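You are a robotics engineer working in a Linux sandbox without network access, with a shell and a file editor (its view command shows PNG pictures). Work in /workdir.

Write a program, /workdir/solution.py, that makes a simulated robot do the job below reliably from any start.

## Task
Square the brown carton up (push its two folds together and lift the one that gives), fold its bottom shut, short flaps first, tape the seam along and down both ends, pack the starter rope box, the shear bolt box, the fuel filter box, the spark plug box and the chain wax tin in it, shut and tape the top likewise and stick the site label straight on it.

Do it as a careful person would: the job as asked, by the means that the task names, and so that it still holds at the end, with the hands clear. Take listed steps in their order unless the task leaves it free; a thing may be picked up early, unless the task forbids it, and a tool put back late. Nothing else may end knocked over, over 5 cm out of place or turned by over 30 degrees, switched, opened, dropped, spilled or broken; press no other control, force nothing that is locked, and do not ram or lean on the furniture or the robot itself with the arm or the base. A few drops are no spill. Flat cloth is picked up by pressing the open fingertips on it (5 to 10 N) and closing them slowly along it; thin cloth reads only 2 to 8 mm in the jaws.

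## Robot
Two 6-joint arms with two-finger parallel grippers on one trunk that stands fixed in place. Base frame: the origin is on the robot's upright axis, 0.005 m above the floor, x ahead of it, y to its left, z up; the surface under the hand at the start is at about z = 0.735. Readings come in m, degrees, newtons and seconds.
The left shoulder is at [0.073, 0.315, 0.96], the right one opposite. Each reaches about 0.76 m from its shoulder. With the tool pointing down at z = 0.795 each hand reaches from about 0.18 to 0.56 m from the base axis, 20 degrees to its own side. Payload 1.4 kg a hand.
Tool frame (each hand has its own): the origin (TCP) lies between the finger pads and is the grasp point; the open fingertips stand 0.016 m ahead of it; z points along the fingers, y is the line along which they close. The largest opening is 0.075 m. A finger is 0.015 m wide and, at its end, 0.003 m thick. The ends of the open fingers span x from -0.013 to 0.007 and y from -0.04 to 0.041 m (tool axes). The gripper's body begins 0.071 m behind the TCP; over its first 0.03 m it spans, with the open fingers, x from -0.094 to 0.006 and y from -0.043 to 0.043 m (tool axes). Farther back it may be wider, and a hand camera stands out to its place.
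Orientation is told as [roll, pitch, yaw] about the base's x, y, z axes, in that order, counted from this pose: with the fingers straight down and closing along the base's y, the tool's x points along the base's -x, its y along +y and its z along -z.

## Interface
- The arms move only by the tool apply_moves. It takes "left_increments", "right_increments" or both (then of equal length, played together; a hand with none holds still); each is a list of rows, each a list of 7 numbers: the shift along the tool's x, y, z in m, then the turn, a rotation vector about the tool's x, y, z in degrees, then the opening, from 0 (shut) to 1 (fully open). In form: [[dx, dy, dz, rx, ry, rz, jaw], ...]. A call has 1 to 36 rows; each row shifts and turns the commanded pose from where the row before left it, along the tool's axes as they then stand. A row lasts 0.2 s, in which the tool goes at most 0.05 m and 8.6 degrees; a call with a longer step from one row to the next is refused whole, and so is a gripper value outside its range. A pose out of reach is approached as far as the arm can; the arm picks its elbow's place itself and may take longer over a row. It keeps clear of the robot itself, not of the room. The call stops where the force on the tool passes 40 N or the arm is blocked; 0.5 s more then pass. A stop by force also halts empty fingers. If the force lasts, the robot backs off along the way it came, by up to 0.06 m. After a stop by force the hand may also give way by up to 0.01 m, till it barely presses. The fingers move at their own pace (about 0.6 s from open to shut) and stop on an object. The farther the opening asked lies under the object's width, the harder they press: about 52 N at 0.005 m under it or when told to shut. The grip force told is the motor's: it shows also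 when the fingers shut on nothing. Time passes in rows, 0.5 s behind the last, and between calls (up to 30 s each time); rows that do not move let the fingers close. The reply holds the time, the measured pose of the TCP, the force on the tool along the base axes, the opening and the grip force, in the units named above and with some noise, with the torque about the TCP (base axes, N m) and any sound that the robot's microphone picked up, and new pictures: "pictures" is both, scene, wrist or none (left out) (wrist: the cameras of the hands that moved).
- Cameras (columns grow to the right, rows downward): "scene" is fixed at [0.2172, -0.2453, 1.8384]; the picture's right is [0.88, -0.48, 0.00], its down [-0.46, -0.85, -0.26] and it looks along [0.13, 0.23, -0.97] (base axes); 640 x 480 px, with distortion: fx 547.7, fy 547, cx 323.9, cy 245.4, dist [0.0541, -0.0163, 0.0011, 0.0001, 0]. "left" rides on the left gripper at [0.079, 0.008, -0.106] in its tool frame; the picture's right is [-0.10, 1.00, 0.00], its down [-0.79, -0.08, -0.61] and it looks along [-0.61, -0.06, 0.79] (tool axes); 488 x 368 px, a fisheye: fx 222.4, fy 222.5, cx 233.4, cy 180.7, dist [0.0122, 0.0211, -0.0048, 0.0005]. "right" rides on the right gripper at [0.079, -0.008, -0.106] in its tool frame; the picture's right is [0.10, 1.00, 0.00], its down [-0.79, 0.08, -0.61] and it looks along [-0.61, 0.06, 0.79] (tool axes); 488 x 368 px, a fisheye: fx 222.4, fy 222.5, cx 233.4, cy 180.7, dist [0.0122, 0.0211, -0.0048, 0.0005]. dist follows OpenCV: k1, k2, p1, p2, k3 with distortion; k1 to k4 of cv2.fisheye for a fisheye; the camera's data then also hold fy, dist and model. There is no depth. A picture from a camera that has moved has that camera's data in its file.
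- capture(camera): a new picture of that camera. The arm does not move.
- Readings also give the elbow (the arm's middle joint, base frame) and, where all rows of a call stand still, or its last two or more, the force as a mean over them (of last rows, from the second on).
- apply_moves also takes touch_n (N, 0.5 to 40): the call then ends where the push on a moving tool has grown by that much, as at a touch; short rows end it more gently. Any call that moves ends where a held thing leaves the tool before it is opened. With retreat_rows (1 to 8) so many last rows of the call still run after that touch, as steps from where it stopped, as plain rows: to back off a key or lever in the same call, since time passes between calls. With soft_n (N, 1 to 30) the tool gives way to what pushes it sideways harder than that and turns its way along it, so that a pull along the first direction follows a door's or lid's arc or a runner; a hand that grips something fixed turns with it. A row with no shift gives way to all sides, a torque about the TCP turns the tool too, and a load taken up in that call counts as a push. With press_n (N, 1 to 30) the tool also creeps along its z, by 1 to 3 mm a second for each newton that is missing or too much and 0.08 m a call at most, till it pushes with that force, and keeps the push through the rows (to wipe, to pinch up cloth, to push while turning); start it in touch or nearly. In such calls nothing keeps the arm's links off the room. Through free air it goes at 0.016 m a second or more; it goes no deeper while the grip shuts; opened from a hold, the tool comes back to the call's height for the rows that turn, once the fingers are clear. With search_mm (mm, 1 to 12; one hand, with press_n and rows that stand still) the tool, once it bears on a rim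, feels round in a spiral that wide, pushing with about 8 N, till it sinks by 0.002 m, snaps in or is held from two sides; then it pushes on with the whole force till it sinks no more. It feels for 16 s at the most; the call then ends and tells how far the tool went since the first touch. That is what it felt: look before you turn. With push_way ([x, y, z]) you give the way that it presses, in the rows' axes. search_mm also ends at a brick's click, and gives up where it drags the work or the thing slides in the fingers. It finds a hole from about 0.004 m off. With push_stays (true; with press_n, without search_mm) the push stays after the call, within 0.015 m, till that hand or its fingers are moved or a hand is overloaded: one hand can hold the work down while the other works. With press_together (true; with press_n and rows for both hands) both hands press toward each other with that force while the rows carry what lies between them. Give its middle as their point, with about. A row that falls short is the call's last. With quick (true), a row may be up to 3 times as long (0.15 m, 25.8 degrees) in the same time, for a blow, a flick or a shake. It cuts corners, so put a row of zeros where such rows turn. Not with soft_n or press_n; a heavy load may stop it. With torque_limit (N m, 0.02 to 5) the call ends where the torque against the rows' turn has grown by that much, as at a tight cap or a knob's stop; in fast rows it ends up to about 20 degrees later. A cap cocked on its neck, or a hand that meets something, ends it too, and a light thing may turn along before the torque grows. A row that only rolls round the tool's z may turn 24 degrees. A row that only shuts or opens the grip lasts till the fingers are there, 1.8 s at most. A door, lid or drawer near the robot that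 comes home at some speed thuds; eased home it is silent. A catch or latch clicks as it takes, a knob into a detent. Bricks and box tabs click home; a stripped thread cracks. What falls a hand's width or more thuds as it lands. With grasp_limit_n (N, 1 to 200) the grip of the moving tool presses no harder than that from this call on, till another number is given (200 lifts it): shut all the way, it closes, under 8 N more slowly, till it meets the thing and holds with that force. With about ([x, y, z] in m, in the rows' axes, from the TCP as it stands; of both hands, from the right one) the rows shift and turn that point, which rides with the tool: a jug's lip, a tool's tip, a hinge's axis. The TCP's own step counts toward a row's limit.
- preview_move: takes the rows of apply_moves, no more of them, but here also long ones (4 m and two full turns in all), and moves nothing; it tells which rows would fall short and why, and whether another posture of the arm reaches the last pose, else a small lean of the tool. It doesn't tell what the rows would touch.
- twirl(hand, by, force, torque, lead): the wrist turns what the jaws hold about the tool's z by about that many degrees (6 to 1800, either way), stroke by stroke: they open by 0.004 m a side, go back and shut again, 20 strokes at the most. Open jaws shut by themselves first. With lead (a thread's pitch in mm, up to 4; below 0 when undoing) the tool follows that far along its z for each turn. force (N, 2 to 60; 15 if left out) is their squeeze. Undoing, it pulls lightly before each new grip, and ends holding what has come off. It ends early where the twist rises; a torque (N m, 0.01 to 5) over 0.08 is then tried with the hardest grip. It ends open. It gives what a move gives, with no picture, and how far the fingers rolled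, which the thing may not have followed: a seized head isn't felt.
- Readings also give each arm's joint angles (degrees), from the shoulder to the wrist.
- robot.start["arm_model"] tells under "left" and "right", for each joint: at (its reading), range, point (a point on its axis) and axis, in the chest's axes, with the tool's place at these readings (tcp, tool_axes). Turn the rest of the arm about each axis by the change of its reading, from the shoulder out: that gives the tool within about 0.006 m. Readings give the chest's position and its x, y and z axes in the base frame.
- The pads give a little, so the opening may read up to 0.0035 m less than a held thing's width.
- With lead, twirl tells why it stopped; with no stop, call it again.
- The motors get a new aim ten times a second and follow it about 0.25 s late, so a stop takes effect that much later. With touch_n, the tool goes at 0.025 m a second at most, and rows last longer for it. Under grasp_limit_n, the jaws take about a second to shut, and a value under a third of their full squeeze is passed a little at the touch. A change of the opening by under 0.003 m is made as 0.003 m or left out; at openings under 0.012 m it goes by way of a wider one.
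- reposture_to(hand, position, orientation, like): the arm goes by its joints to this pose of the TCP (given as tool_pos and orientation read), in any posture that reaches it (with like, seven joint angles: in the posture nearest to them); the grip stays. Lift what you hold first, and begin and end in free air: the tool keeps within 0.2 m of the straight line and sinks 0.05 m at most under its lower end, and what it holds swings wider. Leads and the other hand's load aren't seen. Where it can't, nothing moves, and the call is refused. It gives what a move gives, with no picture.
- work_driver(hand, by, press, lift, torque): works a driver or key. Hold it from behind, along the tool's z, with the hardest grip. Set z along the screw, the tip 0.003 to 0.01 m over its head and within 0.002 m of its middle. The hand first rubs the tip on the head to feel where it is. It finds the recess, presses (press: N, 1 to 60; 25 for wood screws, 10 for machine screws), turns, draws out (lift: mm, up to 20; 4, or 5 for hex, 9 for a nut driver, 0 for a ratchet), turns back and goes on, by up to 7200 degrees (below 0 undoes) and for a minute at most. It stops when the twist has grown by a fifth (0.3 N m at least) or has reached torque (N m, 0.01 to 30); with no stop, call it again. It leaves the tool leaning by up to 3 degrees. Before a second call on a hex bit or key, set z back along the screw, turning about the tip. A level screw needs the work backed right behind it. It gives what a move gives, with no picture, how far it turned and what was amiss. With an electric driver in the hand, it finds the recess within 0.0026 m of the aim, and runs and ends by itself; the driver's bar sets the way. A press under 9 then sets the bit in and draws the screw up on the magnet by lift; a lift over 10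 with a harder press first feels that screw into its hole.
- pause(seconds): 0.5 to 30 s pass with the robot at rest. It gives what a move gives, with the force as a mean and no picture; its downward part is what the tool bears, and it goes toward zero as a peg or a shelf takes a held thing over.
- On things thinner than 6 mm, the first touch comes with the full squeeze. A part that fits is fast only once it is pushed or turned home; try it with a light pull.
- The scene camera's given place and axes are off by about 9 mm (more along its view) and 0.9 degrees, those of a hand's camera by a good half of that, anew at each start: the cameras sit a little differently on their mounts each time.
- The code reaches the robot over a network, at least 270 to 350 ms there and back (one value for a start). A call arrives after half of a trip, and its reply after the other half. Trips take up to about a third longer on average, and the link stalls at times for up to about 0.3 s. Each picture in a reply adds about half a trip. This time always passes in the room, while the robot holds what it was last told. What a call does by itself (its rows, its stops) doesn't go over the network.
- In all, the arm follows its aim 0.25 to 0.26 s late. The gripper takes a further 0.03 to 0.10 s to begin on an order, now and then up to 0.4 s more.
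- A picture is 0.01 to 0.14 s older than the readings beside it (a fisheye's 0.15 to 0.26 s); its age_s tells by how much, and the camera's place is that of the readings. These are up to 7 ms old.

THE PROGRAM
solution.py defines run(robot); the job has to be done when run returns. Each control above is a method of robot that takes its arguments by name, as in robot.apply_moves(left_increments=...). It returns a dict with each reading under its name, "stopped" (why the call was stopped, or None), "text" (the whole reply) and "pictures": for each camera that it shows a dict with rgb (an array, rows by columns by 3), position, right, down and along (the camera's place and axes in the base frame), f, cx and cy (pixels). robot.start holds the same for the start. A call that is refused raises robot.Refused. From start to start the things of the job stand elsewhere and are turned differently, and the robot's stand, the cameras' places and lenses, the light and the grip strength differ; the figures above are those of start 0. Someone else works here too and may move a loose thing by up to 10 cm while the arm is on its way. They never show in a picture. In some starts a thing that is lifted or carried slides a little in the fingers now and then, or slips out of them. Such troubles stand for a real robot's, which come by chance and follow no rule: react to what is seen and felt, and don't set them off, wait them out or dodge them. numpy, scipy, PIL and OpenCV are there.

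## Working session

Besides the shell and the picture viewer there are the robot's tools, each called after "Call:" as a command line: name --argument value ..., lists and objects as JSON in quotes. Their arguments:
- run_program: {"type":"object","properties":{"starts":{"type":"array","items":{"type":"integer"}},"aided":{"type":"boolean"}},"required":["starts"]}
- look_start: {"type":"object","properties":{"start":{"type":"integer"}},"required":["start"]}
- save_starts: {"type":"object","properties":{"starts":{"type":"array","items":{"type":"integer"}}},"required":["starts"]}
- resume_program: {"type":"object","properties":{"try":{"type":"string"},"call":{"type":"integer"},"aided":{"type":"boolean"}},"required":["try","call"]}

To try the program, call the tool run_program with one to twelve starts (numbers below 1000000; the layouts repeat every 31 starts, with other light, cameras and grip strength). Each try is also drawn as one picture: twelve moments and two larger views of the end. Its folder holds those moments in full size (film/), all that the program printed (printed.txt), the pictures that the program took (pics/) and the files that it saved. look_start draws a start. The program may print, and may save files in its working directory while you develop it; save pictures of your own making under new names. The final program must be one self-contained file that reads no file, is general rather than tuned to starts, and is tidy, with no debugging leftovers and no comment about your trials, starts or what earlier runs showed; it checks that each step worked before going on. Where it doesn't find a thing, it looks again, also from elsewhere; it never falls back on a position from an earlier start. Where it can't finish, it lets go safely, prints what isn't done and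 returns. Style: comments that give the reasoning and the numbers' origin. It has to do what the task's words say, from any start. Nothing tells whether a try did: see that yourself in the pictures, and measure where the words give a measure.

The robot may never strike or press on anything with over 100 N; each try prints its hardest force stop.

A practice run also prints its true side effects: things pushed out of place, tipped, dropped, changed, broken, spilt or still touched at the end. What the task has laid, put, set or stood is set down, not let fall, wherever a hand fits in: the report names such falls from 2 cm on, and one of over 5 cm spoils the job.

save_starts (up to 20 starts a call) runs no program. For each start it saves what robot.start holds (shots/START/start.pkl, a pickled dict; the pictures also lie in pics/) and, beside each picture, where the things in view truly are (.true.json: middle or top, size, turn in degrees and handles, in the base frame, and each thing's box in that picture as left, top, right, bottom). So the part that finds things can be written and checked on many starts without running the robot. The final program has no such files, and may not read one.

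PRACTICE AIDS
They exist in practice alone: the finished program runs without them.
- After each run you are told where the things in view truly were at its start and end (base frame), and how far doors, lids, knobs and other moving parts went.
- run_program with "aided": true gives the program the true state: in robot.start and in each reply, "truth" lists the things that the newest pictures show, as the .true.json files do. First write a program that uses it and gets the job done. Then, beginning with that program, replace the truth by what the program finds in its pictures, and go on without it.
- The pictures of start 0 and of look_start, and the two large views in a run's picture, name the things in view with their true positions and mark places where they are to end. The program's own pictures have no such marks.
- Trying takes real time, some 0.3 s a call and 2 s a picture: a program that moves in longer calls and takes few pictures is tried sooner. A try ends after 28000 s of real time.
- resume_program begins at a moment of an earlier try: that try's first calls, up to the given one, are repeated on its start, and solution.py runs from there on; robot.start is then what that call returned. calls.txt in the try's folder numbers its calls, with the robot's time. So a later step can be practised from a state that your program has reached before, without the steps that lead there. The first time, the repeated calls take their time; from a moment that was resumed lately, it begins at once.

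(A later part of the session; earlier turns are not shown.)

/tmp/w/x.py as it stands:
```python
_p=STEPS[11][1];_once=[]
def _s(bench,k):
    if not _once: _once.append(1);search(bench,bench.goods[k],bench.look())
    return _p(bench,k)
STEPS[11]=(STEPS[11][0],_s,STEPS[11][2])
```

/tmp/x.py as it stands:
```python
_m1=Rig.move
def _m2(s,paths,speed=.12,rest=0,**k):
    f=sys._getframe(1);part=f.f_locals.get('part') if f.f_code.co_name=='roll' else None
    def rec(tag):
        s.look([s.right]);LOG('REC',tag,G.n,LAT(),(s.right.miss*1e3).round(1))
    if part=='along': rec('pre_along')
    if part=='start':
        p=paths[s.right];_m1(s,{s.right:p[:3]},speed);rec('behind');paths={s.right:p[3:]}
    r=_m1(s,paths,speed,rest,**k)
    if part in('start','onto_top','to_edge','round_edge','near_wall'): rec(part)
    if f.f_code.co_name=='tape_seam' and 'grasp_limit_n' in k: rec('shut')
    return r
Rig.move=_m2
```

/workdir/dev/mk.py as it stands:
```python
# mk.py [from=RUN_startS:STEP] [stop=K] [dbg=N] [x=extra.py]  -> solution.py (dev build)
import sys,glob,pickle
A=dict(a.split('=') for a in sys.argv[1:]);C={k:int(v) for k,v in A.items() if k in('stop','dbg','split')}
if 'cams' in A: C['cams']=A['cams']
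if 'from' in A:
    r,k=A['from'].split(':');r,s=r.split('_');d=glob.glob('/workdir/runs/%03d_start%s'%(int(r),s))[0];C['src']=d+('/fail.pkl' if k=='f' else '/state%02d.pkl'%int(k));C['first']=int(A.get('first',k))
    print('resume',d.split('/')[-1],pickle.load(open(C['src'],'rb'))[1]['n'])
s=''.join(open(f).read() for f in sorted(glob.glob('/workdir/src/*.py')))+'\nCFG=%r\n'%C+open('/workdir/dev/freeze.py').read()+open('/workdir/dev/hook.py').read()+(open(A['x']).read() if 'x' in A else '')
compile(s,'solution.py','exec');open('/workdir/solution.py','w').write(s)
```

```bash
cd /workdir; sed -i '1i import sys' /tmp/x.py; python3 dev/mk.py stop=6 dbg=0 x=/tmp/x.py; sed -n '/^class Rig/,$p' src/b_motion.py
```

```text
class Rig:
    """The robot with both its arms."""

    def __init__(self, robot):
        self.robot = robot
        self.left, self.right = self.arms = [Arm(name, robot.start) for name in SIDES]

    def call(self, control, **arguments):
        try:
            reply = getattr(self.robot, control)(**arguments)
        except self.robot.Refused as refusal:
            raise Failed(f"{control} was refused: {refusal}") from refusal
        for arm in self.arms:
            arm.read(reply)
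        return reply

    def move(self, paths, speed=0.12, rest=0, **options):
        """Take arms through their lists of aims, in step with each other, and then stand still
        for some rows. Returns the last reply, with all that was heard on the way."""
        ways, heard = in_step(paths, speed, rest), ""
        rows = within_limits([{arm: (arm.command_for(aim), aim.gap) for arm, aim in zip(ways, aims)}
                              for aims in zip(*ways.values())])
        for first in range(0, len(rows), 36):  # the most that a call takes
            part = {arm.name + "_increments": [arm.increment(*row[arm]) for row in rows[first:first + 36]]
                    for arm in paths}
            reply = self.call("apply_moves", **part, **options)
            heard += str(reply.get("heard") or "")
            if reply["stopped"] or any("out of reach" in key for key in reply):
                for arm in paths:
                    arm.stopped_among([row[arm][1] for row in rows])
                self.lose_track(self.arms)
                raise Failed(f"a move ended early ({reply['stopped'] or 'out of reach'})")
        for arm, way in ways.items():
            arm.aim = way[-1]
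        return dict(reply, heard=heard)

    def lose_track(self, arms):
        """After a broken-off call both hands' commands are unknown; going to the pose as read sets
        one. Near the other arm the robot may refuse that."""
        for arm in arms:
            arm.command, arm.astray = arm.read_pose, True
            angles = Rotation.from_matrix(arm.command[:3, :3] * [-1, 1, -1]).as_euler("xyz", degrees=True)
            with contextlib.suppress(Failed):
                self.call("reposture_to", hand=arm.name, position=arm.command[:3, 3].tolist(),
                          orientation=angles.tolist())
                arm.astray = False
            arm.aim = Aim(arm.pose, arm.aim.gap)

    def shut(self, arm, grip):
        """Shut the jaws with some force; the reply may come while they still creep."""
        for _ in range(5):
            before = arm.gap
            self.move({arm: [arm.aim._replace(gap=0)]}, grasp_limit_n=grip)
            if before - arm.gap < 0.001:
                return

    def swing(self, ways, gap=None):
        """Take arms through joint angles, one set of them a row."""
        paths = {arm: [Aim(pose, gap) for pose in arm.links(way)[:, -1]] for arm, way in ways.items()}
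        self.lose_track([arm for arm in ways if arm.astray])
        self.move(paths, speed=0.5)
        if astray := [arm for arm in ways if arm.astray]:
            self.lose_track(astray)
            self.move({arm: paths[arm][-1:] for arm in astray})

    def look(self, arms=None):
        """New views from the hands' cameras. A picture is up to 0.26 s old and the arm trails by
        as much again, so the arms first stand still."""
        arms = arms or self.arms
        reply = self.move({arm: [arm.aim] for arm in arms}, pictures="wrist")
        return [View(reply["pictures"][arm.name], arm, self.arms) for arm in arms]
```

Call:
run_program --starts '[218,197,223,132,110,172]' --aided true

```text
start 218: the program ran to its end; ended at 572 s after 183 calls; force stops 0; side effects: sp gun is still touched; picture: runs/184_start218/film.png
truly, at the start (base frame, m): starter rope box middle [0.394, 0.244, 0.757], turned -130.0 degrees; brown carton inside top [0.464, 0.071, 0.823], turned -92.0 degrees; shear bolt box middle [0.343, 0.379, 0.76], turned 73.0 degrees; fuel filter box middle [0.689, 0.197, 0.764], turned -79.0 degrees; spark plug box middle [0.552, 0.461, 0.758], turned 71.0 degrees; chain wax tin middle [0.535, -0.483, 0.762], turned -80.0 degrees; site label middle [0.581, 0.305, 0.82], turned -88.0 degrees; brown carton left bottom flap middle [0.424, 0.107, 0.753], turned to 0.0 degrees (shut 90.0, open 0.0); brown carton front bottom flap middle [0.42, 0.072, 0.746], turned to 0.0 degrees (shut 90.0, open 0.0); brown carton left wall middle [0.509, 0.105, 0.753], turned to 2.0 degrees (shut 90.0, open 0.0); label feeder middle [0.607, 0.306, 0.782], turned -88.0 degrees; brown carton left top flap middle [0.594, 0.103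, 0.753], turned to 0.0 degrees (shut 90.0, open 0.0); brown carton back bottom flap middle [0.416, -0.077, 0.755], turned to 0.0 degrees (shut 90.0, open 0.0); brown carton front top flap middle [0.597, 0.068, 0.746], turned to 0.0 degrees (shut 90.0, open 0.0); brown carton right bottom flap middle [0.418, -0.113, 0.749], turned to -0.0 degrees (shut 90.0, open 0.0); brown carton back wall middle [0.504, -0.08, 0.755], turned to 178.0 degrees (shut 90.0, open 0.0)
truly, at the end (base frame, m): brown carton middle [0.495, -0.073, 0.871], turned 178.0 degrees; starter rope box middle [0.444, 0.42, 0.757], turned -162.0 degrees; brown carton inside top [0.492, -0.15, 0.916], turned 178.0 degrees; shear bolt box middle [0.343, 0.379, 0.76], turned 73.0 degrees; fuel filter box middle [0.689, 0.197, 0.764], turned -79.0 degrees; spark plug box middle [0.552, 0.461, 0.758], turned 71.0 degrees; chain wax tin middle [0.535, -0.483, 0.762], turned -80.0 degrees; site label middle [0.581, 0.305, 0.82], turned -88.0 degrees; red tape gun middle [0.321, -0.225, 1.144], turned -20.0 degrees; brown carton right bottom flap middle [0.422, -0.145, 0.914], turned to 95.6 degrees (shut 90.0, open 0.0); brown carton right wall middle [0.384, -0.146, 0.871], turned to 92.4 degrees (shut 90.0, open 0.0); brown carton front bottom flap middle [0.494, -0.111, 0.921], turned to 90.4 degrees (shut 90.0, open 0.0); brown carton back bottom flap middle [0.497, -0.189, 0.921], turned to 90.4 degrees (shut 90.0, open 0.0); brown carton right top flap middle [0.384, -0.145, 0.786], turned to -0.0 degrees (shut 90.0, open 0.0); brown carton back wall middle [0.496, -0.227, 0.871], turned to 87.6 degrees (shut 90.0, open 0.0); brown carton front top flap middle [0.495, -0.075, 0.782], turned to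 2.0 degrees (shut 90.0, open 0.0)
truly, parts that move: brown carton left bottom flap turns from 90 (shut) to 0 (open) degrees: 0 at the start, -0.1 to 161.3 on the way, 96.1 at the end; brown carton front bottom flap turns from 90 (shut) to 0 (open) degrees: 0 at the start, -1.5 to 90.5 on the way, 90.4 at the end; brown carton left wall turns from 90 (shut) to 0 (open) degrees: 2 at the start, 2 to 135 on the way, 92.4 at the end; brown carton left top flap turns from 90 (shut) to 0 (open) degrees: 0 at the start, 0 to 0 on the way, -0 at the end; brown carton back bottom flap turns from 90 (shut) to 0 (open) degrees: 0 at the start, -6 to 90.5 on the way, 90.4 at the end; brown carton front top flap turns from 90 (shut) to 0 (open) degrees: 0 at the start, -0.6 to 2.4 on the way, 2 at the end; brown carton right bottom flap turns from 90 (shut) to 0 (open) degrees: -0 at the start, -0 to 160.5 on the way, 95.6 at the end; brown carton back wall turns from 90 (shut) to 0 (open) degrees: 178 at the start, 45 to 178 on the way, 87.6 at the end
Once more, since the tape does not go down both ends.

start 197: the program ran to its end; ended at 450 s after 142 calls; force stops 0; side effects: sp gun is still touched; picture: runs/184_start197/film.png
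truly, at the start (base frame, m): brown carton middle [0.377, 0.217, 0.749], turned -79.0 degrees; starter rope box middle [0.419, 0.606, 0.759], turned 15.0 degrees; brown carton inside top [0.333, 0.209, 0.826], turned -79.0 degrees; shear bolt box middle [0.243, 0.533, 0.762], turned -125.0 degrees; fuel filter box middle [0.424, 0.437, 0.766], turned -138.0 degrees; spark plug box middle [0.307, 0.438, 0.76], turned -81.0 degrees; chain wax tin middle [0.606, -0.359, 0.765], turned 6.0 degrees; site label middle [0.561, 0.429, 0.823], turned -74.0 degrees; brown carton back bottom flap middle [0.318, 0.053, 0.758], turned to 0.0 degrees (shut 90.0, open 0.0); brown carton right bottom flap middle [0.329, 0.019, 0.752], turned to -0.0 degrees (shut 90.0, open 0.0); brown carton back wall middle [0.405, 0.07, 0.758], turned to 178.0 degrees (shut 90.0, open 0.0); brown carton right wall middle [0.412, 0.036, 0.752], turned to 2.0 degrees (shut 90.0, open 0.0); brown carton front bottom flap middle [0.29, 0.2, 0.749], turned to 0.0 degrees (shut 90.0, open 0.0); brown carton left bottom flap middle [0.287, 0.236, 0.756], turned to 0.0 degrees (shut 90.0, open 0.0); brown carton back top flap middle [0.493, 0.087, 0.758], turned to 0.0 degrees (shut 90.0, open 0.0); brown carton right top flap middle [0.495, 0.052, 0.752], turned to -0.0 degrees (shut 90.0, open 0.0)
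truly, at the end (base frame, m): brown carton middle [0.377, 0.071, 0.874], turned -158.0 degrees; starter rope box middle [0.419, 0.606, 0.759], turned 15.0 degrees; brown carton inside top [0.406, 0.0, 0.918], turned -158.0 degrees; shear bolt box middle [0.243, 0.533, 0.762], turned -125.0 degrees; fuel filter box middle [0.31, 0.638, 0.766], turned -126.0 degrees; spark plug box middle [0.351, 0.507, 0.76], turned -179.0 degrees; chain wax tin middle [0.606, -0.359, 0.765], turned 6.0 degrees; site label middle [0.561, 0.429, 0.823], turned -74.0 degrees; red tape gun middle [0.275, -0.149, 1.145], turned 3.0 degrees; brown carton right bottom flap middle [0.339, -0.026, 0.916], turned to 97.3 degrees (shut 90.0, open 0.0); brown carton front bottom flap middle [0.391, 0.036, 0.924], turned to 90.6 degrees (shut 90.0, open 0.0); brown carton right wall middle [0.304, -0.041, 0.874], turned to 91.7 degrees (shut 90.0, open 0.0); brown carton back bottom flap middle [0.424, -0.034, 0.924], turned to 90.4 degrees (shut 90.0, open 0.0); brown carton right top flap middle [0.304, -0.041, 0.789], turned to -0.0 degrees (shut 90.0, open 0.0); brown carton back wall middle [0.439, -0.07, 0.874], turned to 88.3 degrees (shut 90.0, open 0.0); brown carton front top flap middle [0.377, 0.07, 0.785], turned to 0.9 degrees (shut 90.0, open 0.0)
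truly, parts that move: brown carton back bottom flap turns from 90 (shut) to 0 (open) degrees: 0 at the start, -5.8 to 90.5 on the way, 90.4 at the end; brown carton right bottom flap turns from 90 (shut) to 0 (open) degrees: -0 at the start, -0 to 163.8 on the way, 97.3 at the end; brown carton back wall turns from 90 (shut) to 0 (open) degrees: 178 at the start, 45 to 178 on the way, 88.3 at the end; brown carton right wall turns from 90 (shut) to 0 (open) degrees: 2 at the start, 2 to 135 on the way, 91.7 at the end; brown carton front bottom flap turns from 90 (shut) to 0 (open) degrees: 0 at the start, -1.5 to 90.6 on the way, 90.6 at the end; brown carton left bottom flap turns from 90 (shut) to 0 (open) degrees: 0 at the start, 0 to 158.7 on the way, 94.5 at the end; brown carton back top flap turns from 90 (shut) to 0 (open) degrees: 0 at the start, 0 to 1.3 on the way, 0.8 at the end; brown carton right top flap turns from 90 (shut) to 0 (open) degrees: -0 at the start, -0 to -0 on the way, -0 at the end

start 223: the program ran to its end; ended at 578 s after 180 calls; force stops 0; side effects: sp gun is still touched; picture: runs/184_start223/film.png
truly, at the start (base frame, m): brown carton middle [0.339, -0.128, 0.737], turned -89.0 degrees; starter rope box middle [0.447, 0.28, 0.748], turned 78.0 degrees; brown carton inside top [0.294, -0.128, 0.814], turned -89.0 degrees; shear bolt box middle [0.419, 0.166, 0.751], turned -9.0 degrees; fuel filter box middle [0.389, 0.079, 0.755], turned -55.0 degrees; spark plug box middle [0.301, 0.1, 0.749], turned -90.0 degrees; chain wax tin middle [0.166, -0.647, 0.753], turned -74.0 degrees; site label middle [0.542, -0.002, 0.811], turned -105.0 degrees; brown carton back wall middle [0.341,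 -0.277, 0.746], turned to 178.0 degrees (shut 90.0, open 0.0); brown carton back bottom flap middle [0.252, -0.278, 0.746], turned to 0.0 degrees (shut 90.0, open 0.0); brown carton back top flap middle [0.429, -0.276, 0.746], turned to 0.0 degrees (shut 90.0, open 0.0); brown carton front bottom flap middle [0.25, -0.129, 0.737], turned to 0.0 degrees (shut 90.0, open 0.0); brown carton left wall middle [0.339, -0.092, 0.744], turned to 2.0 degrees (shut 90.0, open 0.0); brown carton left bottom flap middle [0.254, -0.093, 0.744], turned to 0.0 degrees (shut 90.0, open 0.0); brown carton front top flap middle [0.428, -0.127, 0.737], turned to 0.0 degrees (shut 90.0, open 0.0); brown carton left top flap middle [0.423, -0.092, 0.744], turned to 0.0 degrees (shut 90.0, open 0.0)
truly, at the end (base frame, m): brown carton middle [0.439, -0.097, 0.862], turned 171.0 degrees; starter rope box middle [0.447, 0.28, 0.748], turned 78.0 degrees; brown carton inside top [0.428, -0.173, 0.907], turned 171.0 degrees; shear bolt box middle [0.419, 0.166, 0.751], turned -9.0 degrees; fuel filter box middle [0.387, 0.367, 0.755], turned 12.0 degrees; spark plug box middle [0.301, 0.1, 0.749], turned -90.0 degrees; chain wax tin middle [0.166, -0.647, 0.753], turned -74.0 degrees; site label middle [0.542, -0.002, 0.811], turned -105.0 degrees; red tape gun middle [0.26, -0.216, 1.141], turned -28.0 degrees; brown carton right bottom flap middle [0.358, -0.16, 0.905], turned to 95.9 degrees (shut 90.0, open 0.0); brown carton right wall middle [0.32, -0.156, 0.862], turned to 92.2 degrees (shut 90.0, open 0.0); brown carton front bottom flap middle [0.434, -0.134, 0.912], turned to 90.5 degrees (shut 90.0, open 0.0); brown carton back bottom flap middle [0.428, -0.212, 0.912], turned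 to 90.4 degrees (shut 90.0, open 0.0); brown carton right top flap middle [0.32, -0.156, 0.777], turned to 0.0 degrees (shut 90.0, open 0.0); brown carton front top flap middle [0.439, -0.098, 0.773], turned to 2.0 degrees (shut 90.0, open 0.0); brown carton left bottom flap middle [0.503, -0.186, 0.906], turned to 94.9 degrees (shut 90.0, open 0.0)
truly, parts that move: brown carton back wall turns from 90 (shut) to 0 (open) degrees: 178 at the start, 45 to 178 on the way, 87.8 at the end; brown carton back bottom flap turns from 90 (shut) to 0 (open) degrees: 0 at the start, -1.6 to 90.5 on the way, 90.4 at the end; brown carton back top flap turns from 90 (shut) to 0 (open) degrees: 0 at the start, 0 to 0.7 on the way, 0.7 at the end; brown carton front bottom flap turns from 90 (shut) to 0 (open) degrees: 0 at the start, -1.5 to 90.5 on the way, 90.5 at the end; brown carton left wall turns from 90 (shut) to 0 (open) degrees: 2 at the start, 2 to 135 on the way, 92.2 at the end; brown carton left bottom flap turns from 90 (shut) to 0 (open) degrees: 0 at the start, 0 to 159.5 on the way, 94.9 at the end; brown carton front top flap turns from 90 (shut) to 0 (open) degrees: 0 at the start, -0.3 to 9.6 on the way, 2 at the end; brown carton left top flap turns from 90 (shut) to 0 (open) degrees: 0 at the start, 0 to 0.1 on the way, 0 at the end
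Once more, since there is no room to tip the carton.
Once more, since the tape does not go down both ends.

start 132: the program ran to its end; ended at 891 s after 306 calls; force stops 0; side effects: sp gun is still touched; picture: runs/184_start132/film.png
truly, at the start (base frame, m): brown carton middle [0.477, -0.003, 0.736], turned -114.0 degrees; starter rope box middle [0.444, 0.215, 0.746], turned 88.0 degrees; brown carton inside top [0.436, 0.014, 0.813], turned -114.0 degrees; shear bolt box middle [0.32, 0.206, 0.749], turned 39.0 degrees; fuel filter box middle [0.397, 0.314, 0.753], turned -21.0 degrees; spark plug box middle [0.322, 0.073, 0.747], turned -94.0 degrees; chain wax tin middle [0.414, -0.569, 0.752], turned -140.0 degrees; site label middle [0.584, 0.201, 0.809], turned -77.0 degrees; brown carton back bottom flap middle [0.335, -0.105, 0.745], turned to 0.0 degrees (shut 90.0, open 0.0); brown carton right bottom flap middle [0.325, -0.139, 0.739], turned to -0.0 degrees (shut 90.0, open 0.0); brown carton back wall middle [0.417, -0.141, 0.745], turned to 178.0 degrees (shut 90.0, open 0.0); brown carton front bottom flap middle [0.395, 0.032, 0.736], turned to 0.0 degrees (shut 90.0, open 0.0); brown carton back top flap middle [0.498, -0.176, 0.745], turned to 0.0 degrees (shut 90.0, open 0.0); brown carton left bottom flap middle [0.413, 0.063, 0.742], turned to 0.0 degrees (shut 90.0, open 0.0); brown carton left wall middle [0.491, 0.029, 0.742], turned to 2.0 degrees (shut 90.0, open 0.0); red tape gun middle [0.392, -0.367, 0.763], turned -5.0 degrees
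truly, at the end (base frame, m): brown carton middle [0.428, -0.063, 0.861], turned 179.0 degrees; starter rope box middle [0.444, 0.215, 0.746], turned 88.0 degrees; brown carton inside top [0.426, -0.139, 0.905], turned 179.0 degrees; shear bolt box middle [0.32, 0.206, 0.749], turned 39.0 degrees; fuel filter box middle [0.397, 0.314, 0.753], turned -21.0 degrees; spark plug box middle [0.322, 0.073, 0.747], turned -94.0 degrees; chain wax tin middle [0.414, -0.569, 0.752], turned -140.0 degrees; site label middle [0.584, 0.201, 0.809], turned -77.0 degrees; red tape gun middle [0.264, -0.199, 1.127], turned -20.0 degrees; brown carton right bottom flap middle [0.354, -0.137, 0.903], turned to 96.7 degrees (shut 90.0, open 0.0); brown carton right wall middle [0.316, -0.137, 0.861], turned to 90.9 degrees (shut 90.0, open 0.0); brown carton front bottom flap middle [0.427, -0.101, 0.911], turned to 90.6 degrees (shut 90.0, open 0.0); brown carton back bottom flap middle [0.428, -0.178, 0.911], turned to 90.6 degrees (shut 90.0, open 0.0); brown carton right top flap middle [0.316, -0.137, 0.776], turned to -0.0 degrees (shut 90.0, open 0.0); brown carton back wall middle [0.427, -0.216, 0.861], turned to 89.1 degrees (shut 90.0, open 0.0); brown carton front top flap middle [0.428, -0.063, 0.772], turned to -0.0 degrees (shut 90.0, open 0.0)
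truly, parts that move: brown carton back bottom flap turns from 90 (shut) to 0 (open) degrees: 0 at the start, -5.5 to 90.7 on the way, 90.6 at the end; brown carton right bottom flap turns from 90 (shut) to 0 (open) degrees: -0 at the start, -0 to 158.7 on the way, 96.7 at the end; brown carton back wall turns from 90 (shut) to 0 (open) degrees: 178 at the start, 45 to 178 on the way, 89.1 at the end; brown carton front bottom flap turns from 90 (shut) to 0 (open) degrees: 0 at the start, -1.5 to 90.7 on the way, 90.6 at the end; brown carton back top flap turns from 90 (shut) to 0 (open) degrees: 0 at the start, 0 to 1 on the way, 0.6 at the end; brown carton left bottom flap turns from 90 (shut) to 0 (open) degrees: 0 at the start, 0 to 164 on the way, 97.9 at the end; brown carton left wall turns from 90 (shut) to 0 (open) degrees: 2 at the start, 2 to 135 on the way, 90.9 at the end; brown carton right wall turns from 90 (shut) to 0 (open) degrees: 2 at the start, 2 to 135 on the way, 90.9 at the end
Once more, since the tape has not run from end to end in one piece.
Once more, since the tape has not run from end to end in one piece.
Once more, since the tape has not run from end to end in one piece.
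Once more, since the tape has not run from end to end in one piece.
Once more, since the tape has not run from end to end in one piece.

start 110: the program ran to its end; ended at 540 s after 158 calls; force stops 0; side effects: sp gun is still touched; picture: runs/184_start110/film.png
truly, at the start (base frame, m): brown carton middle [0.386, 0.044, 0.735], turned -58.0 degrees; starter rope box middle [0.351, 0.402, 0.745], turned 107.0 degrees; brown carton inside top [0.348, 0.02, 0.812], turned -58.0 degrees; shear bolt box middle [0.248, 0.402, 0.748], turned 173.0 degrees; fuel filter box middle [0.374, 0.268, 0.752], turned -139.0 degrees; spark plug box middle [0.559, 0.404, 0.746], turned 85.0 degrees; chain wax tin middle [0.591, -0.493, 0.751], turned -145.0 degrees; site label middle [0.516, 0.252, 0.808], turned -85.0 degrees; brown carton left top flap middle [0.439, 0.119, 0.741], turned to 0.0 degrees (shut 90.0, open 0.0); brown carton left wall middle [0.367, 0.074, 0.741], turned to 2.0 degrees (shut 90.0, open 0.0); label feeder middle [0.541, 0.254, 0.771], turned -85.0 degrees; brown carton left bottom flap middle [0.295, 0.028, 0.741], turned to 0.0 degrees (shut 90.0, open 0.0); red tape gun middle [0.568, -0.312, 0.762], turned 24.0 degrees; brown carton front top flap middle [0.461, 0.092, 0.735], turned to 0.0 degrees (shut 90.0, open 0.0); brown carton front bottom flap middle [0.311, -0.003, 0.735], turned to 0.0 degrees (shut 90.0, open 0.0); brown carton right bottom flap middle [0.413, -0.157, 0.738], turned to -0.0 degrees (shut 90.0, open 0.0)
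truly, at the end (base frame, m): brown carton middle [0.419, -0.098, 0.86], turned 14.0 degrees; starter rope box middle [0.351, 0.402, 0.745], turned 107.0 degrees; brown carton inside top [0.4, -0.024, 0.904], turned 14.0 degrees; shear bolt box middle [0.248, 0.402, 0.748], turned 173.0 degrees; fuel filter box middle [0.47, 0.406, 0.752], turned -130.0 degrees; spark plug box middle [0.559, 0.404, 0.746], turned 85.0 degrees; chain wax tin middle [0.591, -0.493, 0.751], turned -145.0 degrees; site label middle [0.516, 0.252, 0.808], turned -85.0 degrees; red tape gun middle [0.257, -0.141, 1.132], turned -4.0 degrees; brown carton left wall middle [0.291, -0.051, 0.86], turned to 90.4 degrees (shut 90.0, open 0.0); brown carton left bottom flap middle [0.327, -0.042, 0.9], turned to 100.0 degrees (shut 90.0, open 0.0); brown carton back wall middle [0.38, 0.051, 0.86], turned to 89.6 degrees (shut 90.0, open 0.0); brown carton back bottom flap middle [0.389, 0.014, 0.91], turned to 90.9 degrees (shut 90.0, open 0.0); brown carton left top flap middle [0.291, -0.051, 0.775], turned to 0.8 degrees (shut 90.0, open 0.0); brown carton back top flap middle [0.38, 0.05, 0.771], turned to 0.6 degrees (shut 90.0, open 0.0); brown carton front bottom flap middle [0.409, -0.061, 0.91], turned to 90.7 degrees (shut 90.0, open 0.0)
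truly, parts that move: brown carton left top flap turns from 90 (shut) to 0 (open) degrees: 0 at the start, 0 to 1.3 on the way, 0.8 at the end; brown carton left wall turns from 90 (shut) to 0 (open) degrees: 2 at the start, 2 to 135 on the way, 90.4 at the end; brown carton left bottom flap turns from 90 (shut) to 0 (open) degrees: 0 at the start, 0 to 165.5 on the way, 100 at the end; brown carton front top flap turns from 90 (shut) to 0 (open) degrees: 0 at the start, 0 to 2 on the way, 0.6 at the end; brown carton front bottom flap turns from 90 (shut) to 0 (open) degrees: 0 at the start, -1.5 to 90.8 on the way, 90.7 at the end; brown carton right bottom flap turns from 90 (shut) to 0 (open) degrees: -0 at the start, -0.8 to 159.2 on the way, 97.9 at the end; brown carton back bottom flap turns from 90 (shut) to 0 (open) degrees: 0 at the start, -6.3 to 90.9 on the way, 90.9 at the end; brown carton back wall turns from 90 (shut) to 0 (open) degrees: 178 at the start, 45 to 178 on the way, 89.6 at the end
Once more, since a move ended early (stopped in row 6 (right hand): the held thing left the tool; the commanded pose is now the measured one).

start 172: the program ran to its end; ended at 597 s after 188 calls; force stops 0; side effects: sp gun is still touched; picture: runs/184_start172/film.png
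truly, at the start (base frame, m): brown carton middle [0.386, 0.044, 0.74], turned -58.0 degrees; starter rope box middle [0.351, 0.402, 0.75], turned 107.0 degrees; brown carton inside top [0.348, 0.02, 0.816], turned -58.0 degrees; shear bolt box middle [0.248, 0.402, 0.753], turned 173.0 degrees; fuel filter box middle [0.374, 0.268, 0.757], turned -139.0 degrees; spark plug box middle [0.559, 0.404, 0.751], turned 85.0 degrees; chain wax tin middle [0.591, -0.493, 0.755], turned -145.0 degrees; site label middle [0.516, 0.252, 0.813], turned -85.0 degrees; brown carton left bottom flap middle [0.295, 0.028, 0.746], turned to 0.0 degrees (shut 90.0, open 0.0); brown carton front bottom flap middle [0.311, -0.003, 0.74], turned to 0.0 degrees (shut 90.0, open 0.0); brown carton left wall middle [0.367, 0.074, 0.746], turned to 2.0 degrees (shut 90.0, open 0.0); brown carton back bottom flap middle [0.391, -0.13, 0.749], turned to 0.0 degrees (shut 90.0, open 0.0); brown carton left top flap middle [0.439, 0.119, 0.746], turned to 0.0 degrees (shut 90.0, open 0.0); brown carton back wall middle [0.466, -0.082, 0.749], turned to 178.0 degrees (shut 90.0, open 0.0); label feeder middle [0.541, 0.254, 0.775], turned -85.0 degrees; brown carton front top flap middle [0.461, 0.092, 0.74], turned to 0.0 degrees (shut 90.0, open 0.0)
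truly, at the end (base frame, m): brown carton middle [0.387, 0.025, 0.864], turned -168.0 degrees; starter rope box middle [0.351, 0.402, 0.75], turned 107.0 degrees; brown carton inside top [0.403, -0.05, 0.909], turned -168.0 degrees; shear bolt box middle [0.248, 0.402, 0.753], turned 173.0 degrees; fuel filter box middle [0.47, 0.405, 0.757], turned -130.0 degrees; spark plug box middle [0.559, 0.404, 0.751], turned 85.0 degrees; chain wax tin middle [0.591, -0.493, 0.755], turned -145.0 degrees; site label middle [0.516, 0.252, 0.813], turned -85.0 degrees; red tape gun middle [0.257, -0.152, 1.137], turned -5.0 degrees; brown carton right bottom flap middle [0.331, -0.065, 0.906], turned to 97.4 degrees (shut 90.0, open 0.0); brown carton right wall middle [0.295, -0.074, 0.864], turned to 90.5 degrees (shut 90.0, open 0.0); brown carton front bottom flap middle [0.395, -0.012, 0.915], turned to 90.7 degrees (shut 90.0, open 0.0); brown carton back bottom flap middle [0.413, -0.087, 0.915], turned to 90.7 degrees (shut 90.0, open 0.0); brown carton right top flap middle [0.294, -0.073, 0.779], turned to -0.0 degrees (shut 90.0, open 0.0); brown carton left bottom flap middle [0.476, -0.034, 0.906], turned to 97.7 degrees (shut 90.0, open 0.0); brown carton back wall middle [0.421, -0.125, 0.864], turned to 89.5 degrees (shut 90.0, open 0.0)
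truly, parts that move: brown carton left bottom flap turns from 90 (shut) to 0 (open) degrees: 0 at the start, 0 to 164.1 on the way, 97.7 at the end; brown carton front bottom flap turns from 90 (shut) to 0 (open) degrees: 0 at the start, -1.5 to 90.9 on the way, 90.7 at the end; brown carton left wall turns from 90 (shut) to 0 (open) degrees: 2 at the start, 2 to 135 on the way, 90.5 at the end; brown carton back bottom flap turns from 90 (shut) to 0 (open) degrees: 0 at the start, -5.3 to 90.8 on the way, 90.7 at the end; brown carton left top flap turns from 90 (shut) to 0 (open) degrees: 0 at the start, 0 to 1.3 on the way, 0.3 at the end; brown carton back wall turns from 90 (shut) to 0 (open) degrees: 178 at the start, 45 to 178 on the way, 89.5 at the end; brown carton front top flap turns from 90 (shut) to 0 (open) degrees: 0 at the start, 0 to 2 on the way, 0.5 at the end; brown carton right wall turns from 90 (shut) to 0 (open) degrees: 2 at the start, 2 to 135 on the way, 90.5 at the end
Once more, since a flap still stands.
Once more, since the tape has not caught on the carton.
Once more, since the carton is not where the hands expect it.
```

```bash
cd /workdir; for d in runs/184_*; do echo $d; grep -E "^REC|FAILED|shut \(|gauge.*gun" $d/log.txt | cut -c1-75; done
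```

```text
runs/184_start110
  FAILED #27 a move ended early (stopped in row 6 (right hand): the held th
  gauge #128 tape gun [0.557 3.602 1.629] 0.7063 263.4 False
REC shut 130 roller[145 -93  54] axis[-7  0] [-1.6 -0.4  2.6]
   shut (12, 43, 8) |l e[ 2 -4 -1] 1d F[ 0 -1 22] g35 bbf=90 fbf=90 lbf=98 
REC behind 132 roller[139  -1 -41] axis[-8  1] [-3.2  1.  -3.4]
REC start 134 roller[126  -3 -42] axis[-7  1] [-0.5  0.3 -3. ]
REC onto_top 137 roller[85 -1 18] axis[0 0] [-4.7  1.4 -3.5]
REC pre_along 140 roller[76 -2 20] axis[0 1] [3.9 2.2 0.8]
REC to_edge 144 lat? [-0.3  0.9  1. ]
REC round_edge 146 lat? [-4.9 -3.2 -4.8]
REC near_wall 148 lat? [-0.9  1.8  1.4]
runs/184_start132
  gauge #111 tape gun [0.589 2.006 1.639] 0.918 238.1 False
REC shut 113 roller[149 -87  53] axis[-6  0] [ 1.1  0.4 -0. ]
   shut (12, 43, 8) |l e[-8 -6  0] 2d F[-1  0 20] g34 bbf=90 fbf=90 lbf=97 
REC behind 115 roller[133   0 -38] axis[-6  1] [-2.6  0.2  1.3]
REC start 117 roller[128  -1 -40] axis[-7  1] [ 7.2 -1.   0. ]
REC onto_top 120 roller[89  1 18] axis[1 0] [-0.   2.  -0.5]
REC pre_along 123 roller[79 -2 24] axis[1 1] [ 4.1 -1.6  3.6]
REC to_edge 127 roller[-98 -10  20] axis[2 1] [-1.6 -0.5  0.1]
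REC round_edge 129 roller[-128  -12  -14] axis[8 0] [-6.8 -1.8 -6.7]
REC near_wall 131 roller[-129  -12  -34] axis[9 1] [ 0.1 -0.2  7.4]
  FAILED #138 the tape has not run from end to end in one piece
  gauge #143 tape gun [0.871 5.119 2.851] 0.792 304.8 False
REC shut 145 roller[ 141 -100   50] axis[-10   1] [ 1.  -0.3 -0.5]
   shut (12, 43, 8) |l e[-14   4  -3] 3d F[-2  0 24] g35 bbf=90 fbf=90 lbf=
REC behind 147 roller[136  -9 -34] axis[-9  4] [-1.9  1.7  2.1]
REC start 149 roller[128  -7 -37] axis[-10   3] [3.8 1.8 0.5]
REC onto_top 152 roller[ 88 -11  20] axis[-2  3] [-4.4 -1.3 -3.2]
REC pre_along 155 roller[ 80 -13  24] axis[-3  3] [ 4.6 -1.2  4.2]
REC to_edge 159 roller[-101   -8   20] axis[-3  2] [-2.3  0.5  0.5]
REC round_edge 161 roller[-127  -13  -15] axis[3 3] [-6.4 -3.6 -5.6]
REC near_wall 163 roller[-128  -12  -39] axis[2 2] [-0.2 -2.6  3.6]
  FAILED #170 the tape has not run from end to end in one piece
  gauge #176 tape gun [-0.304  0.46  -0.019] 0.7629 290.9 False
REC shut 178 roller[ 132 -114   52] axis[-12   3] [-1.8 -0.4 -0.9]
   shut (12, 43, 8) |l e[-15   4  -5] 3d F[-1  0 23] g35 bbf=90 fbf=90 lbf=
REC behind 180 roller[135  -9 -36] axis[-10   3] [-3.2  0.1  0.5]
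REC start 182 roller[129 -10 -39] axis[-9  3] [ 3.5 -0.2 -1.9]
REC onto_top 185 roller[88 -9 20] axis[-2  3] [-4.4  0.9 -2.8]
REC pre_along 188 roller[ 77 -10  25] axis[-2  3] [1.8 0.8 5.4]
REC to_edge 192 roller[-95  -7  26] axis[-3  1] [1.1 1.3 5.7]
REC round_edge 194 roller[-128  -14  -15] axis[4 3] [-6.7 -4.4 -6.6]
REC near_wall 196 roller[-128  -14  -38] axis[4 3] [-0.3 -3.9  3. ]
  FAILED #203 the tape has not run from end to end in one piece
  gauge #210 tape gun [-0.928  0.581  0.336] 0.6989 306.4 False
REC shut 212 roller[ 136 -112   50] axis[-11   3] [-1.5 -0.8 -2.5]
   shut (12, 43, 8) |l e[-14   4  -4] 3d F[-2  1 23] g35 bbf=90 fbf=90 lbf=
REC behind 214 roller[134 -10 -36] axis[-9  4] [-3.5  1.4 -0.2]
REC start 216 roller[130  -9 -38] axis[-10   3] [ 5.   0.5 -0.6]
REC onto_top 219 roller[ 87 -10  20] axis[-2  3] [-5.1  0.5 -2.7]
REC pre_along 222 roller[ 77 -11  21] axis[-1  3] [ 2.4 -0.1  1.4]
REC to_edge 226 roller[-98 -11  22] axis[-2  2] [-1.   0.6  2.6]
REC round_edge 228 roller[-126  -17  -18] axis[3 2] [ -6.   -5.6 -10.1]
REC near_wall 230 roller[-126  -16  -40] axis[4 3] [-0.6 -3.4 -0.6]
  FAILED #237 the tape has not run from end to end in one piece
  gauge #243 tape gun [0.058 0.17  0.261] 0.8071 306.2 False
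REC shut 245 roller[ 133 -112   50] axis[-11   3] [-3.1  0.3 -2.6]
   shut (12, 43, 8) |l e[-15   5  -4] 3d F[-2  2 24] g35 bbf=90 fbf=90 lbf=
REC behind 247 roller[133  -9 -39] axis[-9  3] [-3.8  0.9 -2.5]
REC start 249 roller[129  -9 -37] axis[-9  3] [3.3 0.9 0.5]
REC onto_top 252 roller[85 -9 20] axis[-2  3] [-6.6  0.9 -2.9]
REC pre_along 255 roller[73 -8 24] axis[-1  3] [ 1.2 -0.   4.6]
REC to_edge 259 roller[-99  -7  23] axis[-2  2] [-1.9  3.5  3. ]
REC round_edge 261 roller[-125  -16  -16] axis[3 3] [-5.  -6.2 -8. ]
REC near_wall 263 roller[-127  -15  -41] axis[4 3] [-0.1 -4.9 -0.4]
  FAILED #270 the tape has not run from end to end in one piece
  gauge #276 tape gun [-2.145 -3.113 -2.55 ] 0.9188 271.2 False
REC shut 278 roller[ 134 -115   51] axis[-12   3] [-1.9 -1.1 -1.3]
   shut (12, 43, 8) |l e[-14   3  -3] 3d F[-2  0 24] g35 bbf=90 fbf=90 lbf=
REC behind 280 roller[138   2 -41] axis[-9  1] [-3.6  0.5 -2.9]
REC start 282 roller[127   3 -43] axis[-10   1] [ 1.2  0.9 -4.4]
REC onto_top 285 roller[88  6 18] axis[-1  0] [-2.6  2.8 -2.5]
REC pre_along 288 roller[73  2 21] axis[0 1] [ 1.5 -0.6  1.8]
REC to_edge 292 roller[-100    6   21] axis[-1  0] [-2.1 -1.1  1.1]
REC round_edge 294 roller[-128    1  -16] axis[5 1] [-3.2 -6.5 -7. ]
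REC near_wall 296 roller[-128    6  -39] axis[5 0] [-0.6 -1.7  2.1]
runs/184_start172
  FAILED #78 a flap still stands
  gauge #125 tape gun [-1.535 -0.403 -2.442] 0.7946 224.4 False
REC shut 127 roller[147 -83  48] axis[-8  0] [-1.6  2.3 -1.4]
   shut (15, 48, 11) |l e[-3 -4  1] 1d F[ 0  0 21] g34 bbf=90 fbf=90 lbf=97
REC behind 129 roller[138  22 -38] axis[-8 -2] [-3.3  2.7  1.3]
REC start 131 roller[129  23 -40] axis[-10  -3] [-0.7  2.8 -1.4]
REC onto_top 134 roller[85 22 19] axis[ 4 -3] [-3.5  3.3 -1.9]
  FAILED #135 the tape has not caught on the carton
  FAILED #139 the carton is not where the hands expect it
  gauge #158 tape gun [-0.054  1.247  1.001] 0.7606 252.4 False
REC shut 160 roller[144 -84  48] axis[-8  0] [-0.3  4.1 -2.4]
   shut (15, 48, 11) |l e[-3 -2  2] 1d F[ 1 -1 22] g35 bbf=90 fbf=90 lbf=97
REC behind 162 roller[134  12 -38] axis[-9  0] [-3.4  4.9  0.5]
REC start 164 roller[128  10 -39] axis[-9  0] [ 1.1  4.7 -0.6]
REC onto_top 167 roller[85  9 19] axis[3 0] [-4.2  3.3 -1.7]
REC pre_along 170 roller[75  8 22] axis[2 0] [3.4 4.5 2.2]
REC to_edge 174 roller[-96   4  26] axis[2 0] [1.  4.4 5.6]
REC round_edge 176 roller[-129    1  -12] axis[8 0] [-4.   0.2 -2.7]
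REC near_wall 178 roller[-130    6  -37] axis[ 9 -1] [-2.   5.7  3.2]
runs/184_start197
  gauge #112 tape gun [ 1.629 -0.225  0.76 ] 0.9414 279.2 False
REC shut 114 roller[145 -88  54] axis[-11   0] [ 0.7 -0.4 -0.3]
   shut (18, 48, 14) |l e[-2 -4  0] 1d F[ 2  0 22] g34 bbf=90 fbf=90 lbf=94
REC behind 116 roller[141   9 -37] axis[-13   0] [0.1 1.1 0.1]
REC start 118 roller[129   8 -39] axis[-11   0] [ 3.5  0.8 -1.6]
REC onto_top 121 roller[90  8 19] axis[ 2 -1] [-1.2 -0.6 -3.4]
REC pre_along 124 roller[77  7 19] axis[ 2 -1] [ 2.8  0.8 -0. ]
REC to_edge 128 roller[-95  -3  22] axis[3 0] [2.8 0.  2.2]
REC round_edge 130 roller[-128   -3  -13] axis[10  0] [-3.8 -2.7 -2.8]
REC near_wall 132 roller[-128    0  -40] axis[10 -1] [-0.7  1.5  2. ]
runs/184_start218
  gauge #115 tape gun [0.202 2.106 0.831] 0.8966 241.7 False
REC shut 117 roller[149 -87  47] axis[-12  -1] [ 1.8 -0.7 -3.8]
   shut (18, 48, 14) |l e[-4 -1  3] 1d F[ 1 -1 22] g34 bbf=90 fbf=90 lbf=96
REC behind 119 roller[138  10 -37] axis[-11   0] [-1.9  0.4  0.4]
REC start 121 roller[132   9 -39] axis[-10   0] [ 3.  -0.3 -1.5]
REC onto_top 124 roller[97 14 18] axis[ 5 -1] [-0.6 -0.3 -4.5]
REC pre_along 127 roller[83 11 18] axis[ 5 -1] [4.3 0.5 0.5]
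REC to_edge 131 roller[-87  -3  21] axis[5 0] [ 4.  -0.5  3.9]
REC round_edge 133 roller[-127   -4    0] axis[14 -3] [-7.7 14.5 10.4]
REC round_edge 135 roller[-127  -18  -12] axis[12  1] [ 1.6 -2.1 -0.9]
REC near_wall 137 roller[-129  -13  -41] axis[12 -1] [-0.1  3.5  3.1]
  FAILED #148 the tape does not go down both ends
  gauge #153 tape gun [ 0.172 -0.463  0.558] 0.9346 222.6 False
REC shut 155 roller[137 -91  53] axis[-11  -1] [ 0.1 -0.2  0.8]
   shut (15, 48, 11) |l e[-13   6  -4] 3d F[-1  0 23] g34 bbf=90 fbf=90 lbf
REC behind 157 roller[139  12 -39] axis[-10   0] [-1.2  1.2 -2.3]
REC start 159 roller[131  14 -44] axis[-11  -1] [ 2.6  0.6 -4.9]
REC onto_top 162 roller[88 13 18] axis[ 1 -1] [-1.5 -0.1 -3.4]
REC pre_along 165 roller[80 10 19] axis[ 1 -1] [ 4.9 -0.6  0.6]
REC to_edge 169 roller[-94   5  21] axis[1 0] [2.9 0.8 2.5]
REC round_edge 171 roller[-127    6  -16] axis[7 0] [-3.3 -0.1 -4. ]
REC near_wall 173 roller[-127    7  -42] axis[8 0] [-0.1  2.   2.4]
runs/184_start223
  FAILED #47 there is no room to tip the carton
  gauge #111 tape gun [-0.408  1.009  1.739] 0.8121 268.4 False
REC shut 113 roller[148 -89  52] axis[-5  0] [-0.3  0.9 -1.4]
   shut (12, 43, 8) |l e[-2 -1  0] 1d F[ 0 -1 22] g35 bbf=90 fbf=90 lbf=94 
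REC behind 115 roller[137   6 -35] axis[-6  1] [-4.   3.9  0.1]
REC start 117 roller[131   5 -37] axis[-6  1] [ 2.4  1.5 -0.2]
REC onto_top 120 roller[95  6 18] axis[3 1] [-5.9  2.2 -4.7]
REC pre_along 123 roller[86  5 23] axis[3 1] [ 3.6 -0.7  4.7]
REC to_edge 127 roller[-91  -7  18] axis[4 1] [-0.7  1.8  0.4]
REC round_edge 129 roller[-128   -7    0] axis[11 -2] [-9.3 14.7  7.6]
REC round_edge 131 roller[-126  -19  -11] axis[10  2] [-0.1 -1.9 -2.1]
REC near_wall 133 roller[-127  -15  -37] axis[10  1] [-1.4  2.6  3.5]
  FAILED #144 the tape does not go down both ends
  gauge #150 tape gun [-0.288 -0.855  2.185] 0.6278 290.2 False
REC shut 152 roller[143 -92  54] axis[-6  1] [-1.9  1.6 -0.1]
   shut (12, 43, 8) |l e[-11   5  -3] 3d F[-1  0 23] g35 bbf=90 fbf=90 lbf=
REC behind 154 roller[135   4 -34] axis[-9  3] [-3.2  3.9  1.1]
REC start 156 roller[130   3 -35] axis[-10   3] [5.4 1.4 1.6]
REC onto_top 159 roller[87 -1 19] axis[-2  3] [-6.4  0.6 -3.9]
REC pre_along 162 roller[78 -2 28] axis[0 3] [2.6 1.2 7.8]
REC to_edge 166 roller[-99  -3  20] axis[-2  2] [-2.3  2.9  0.8]
REC round_edge 168 roller[-126   -6  -14] axis[4 2] [-5.8 -0.4 -5.2]
REC near_wall 170 roller[-125  -11  -40] axis[4 3] [-0.2 -3.8  1.4]
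```

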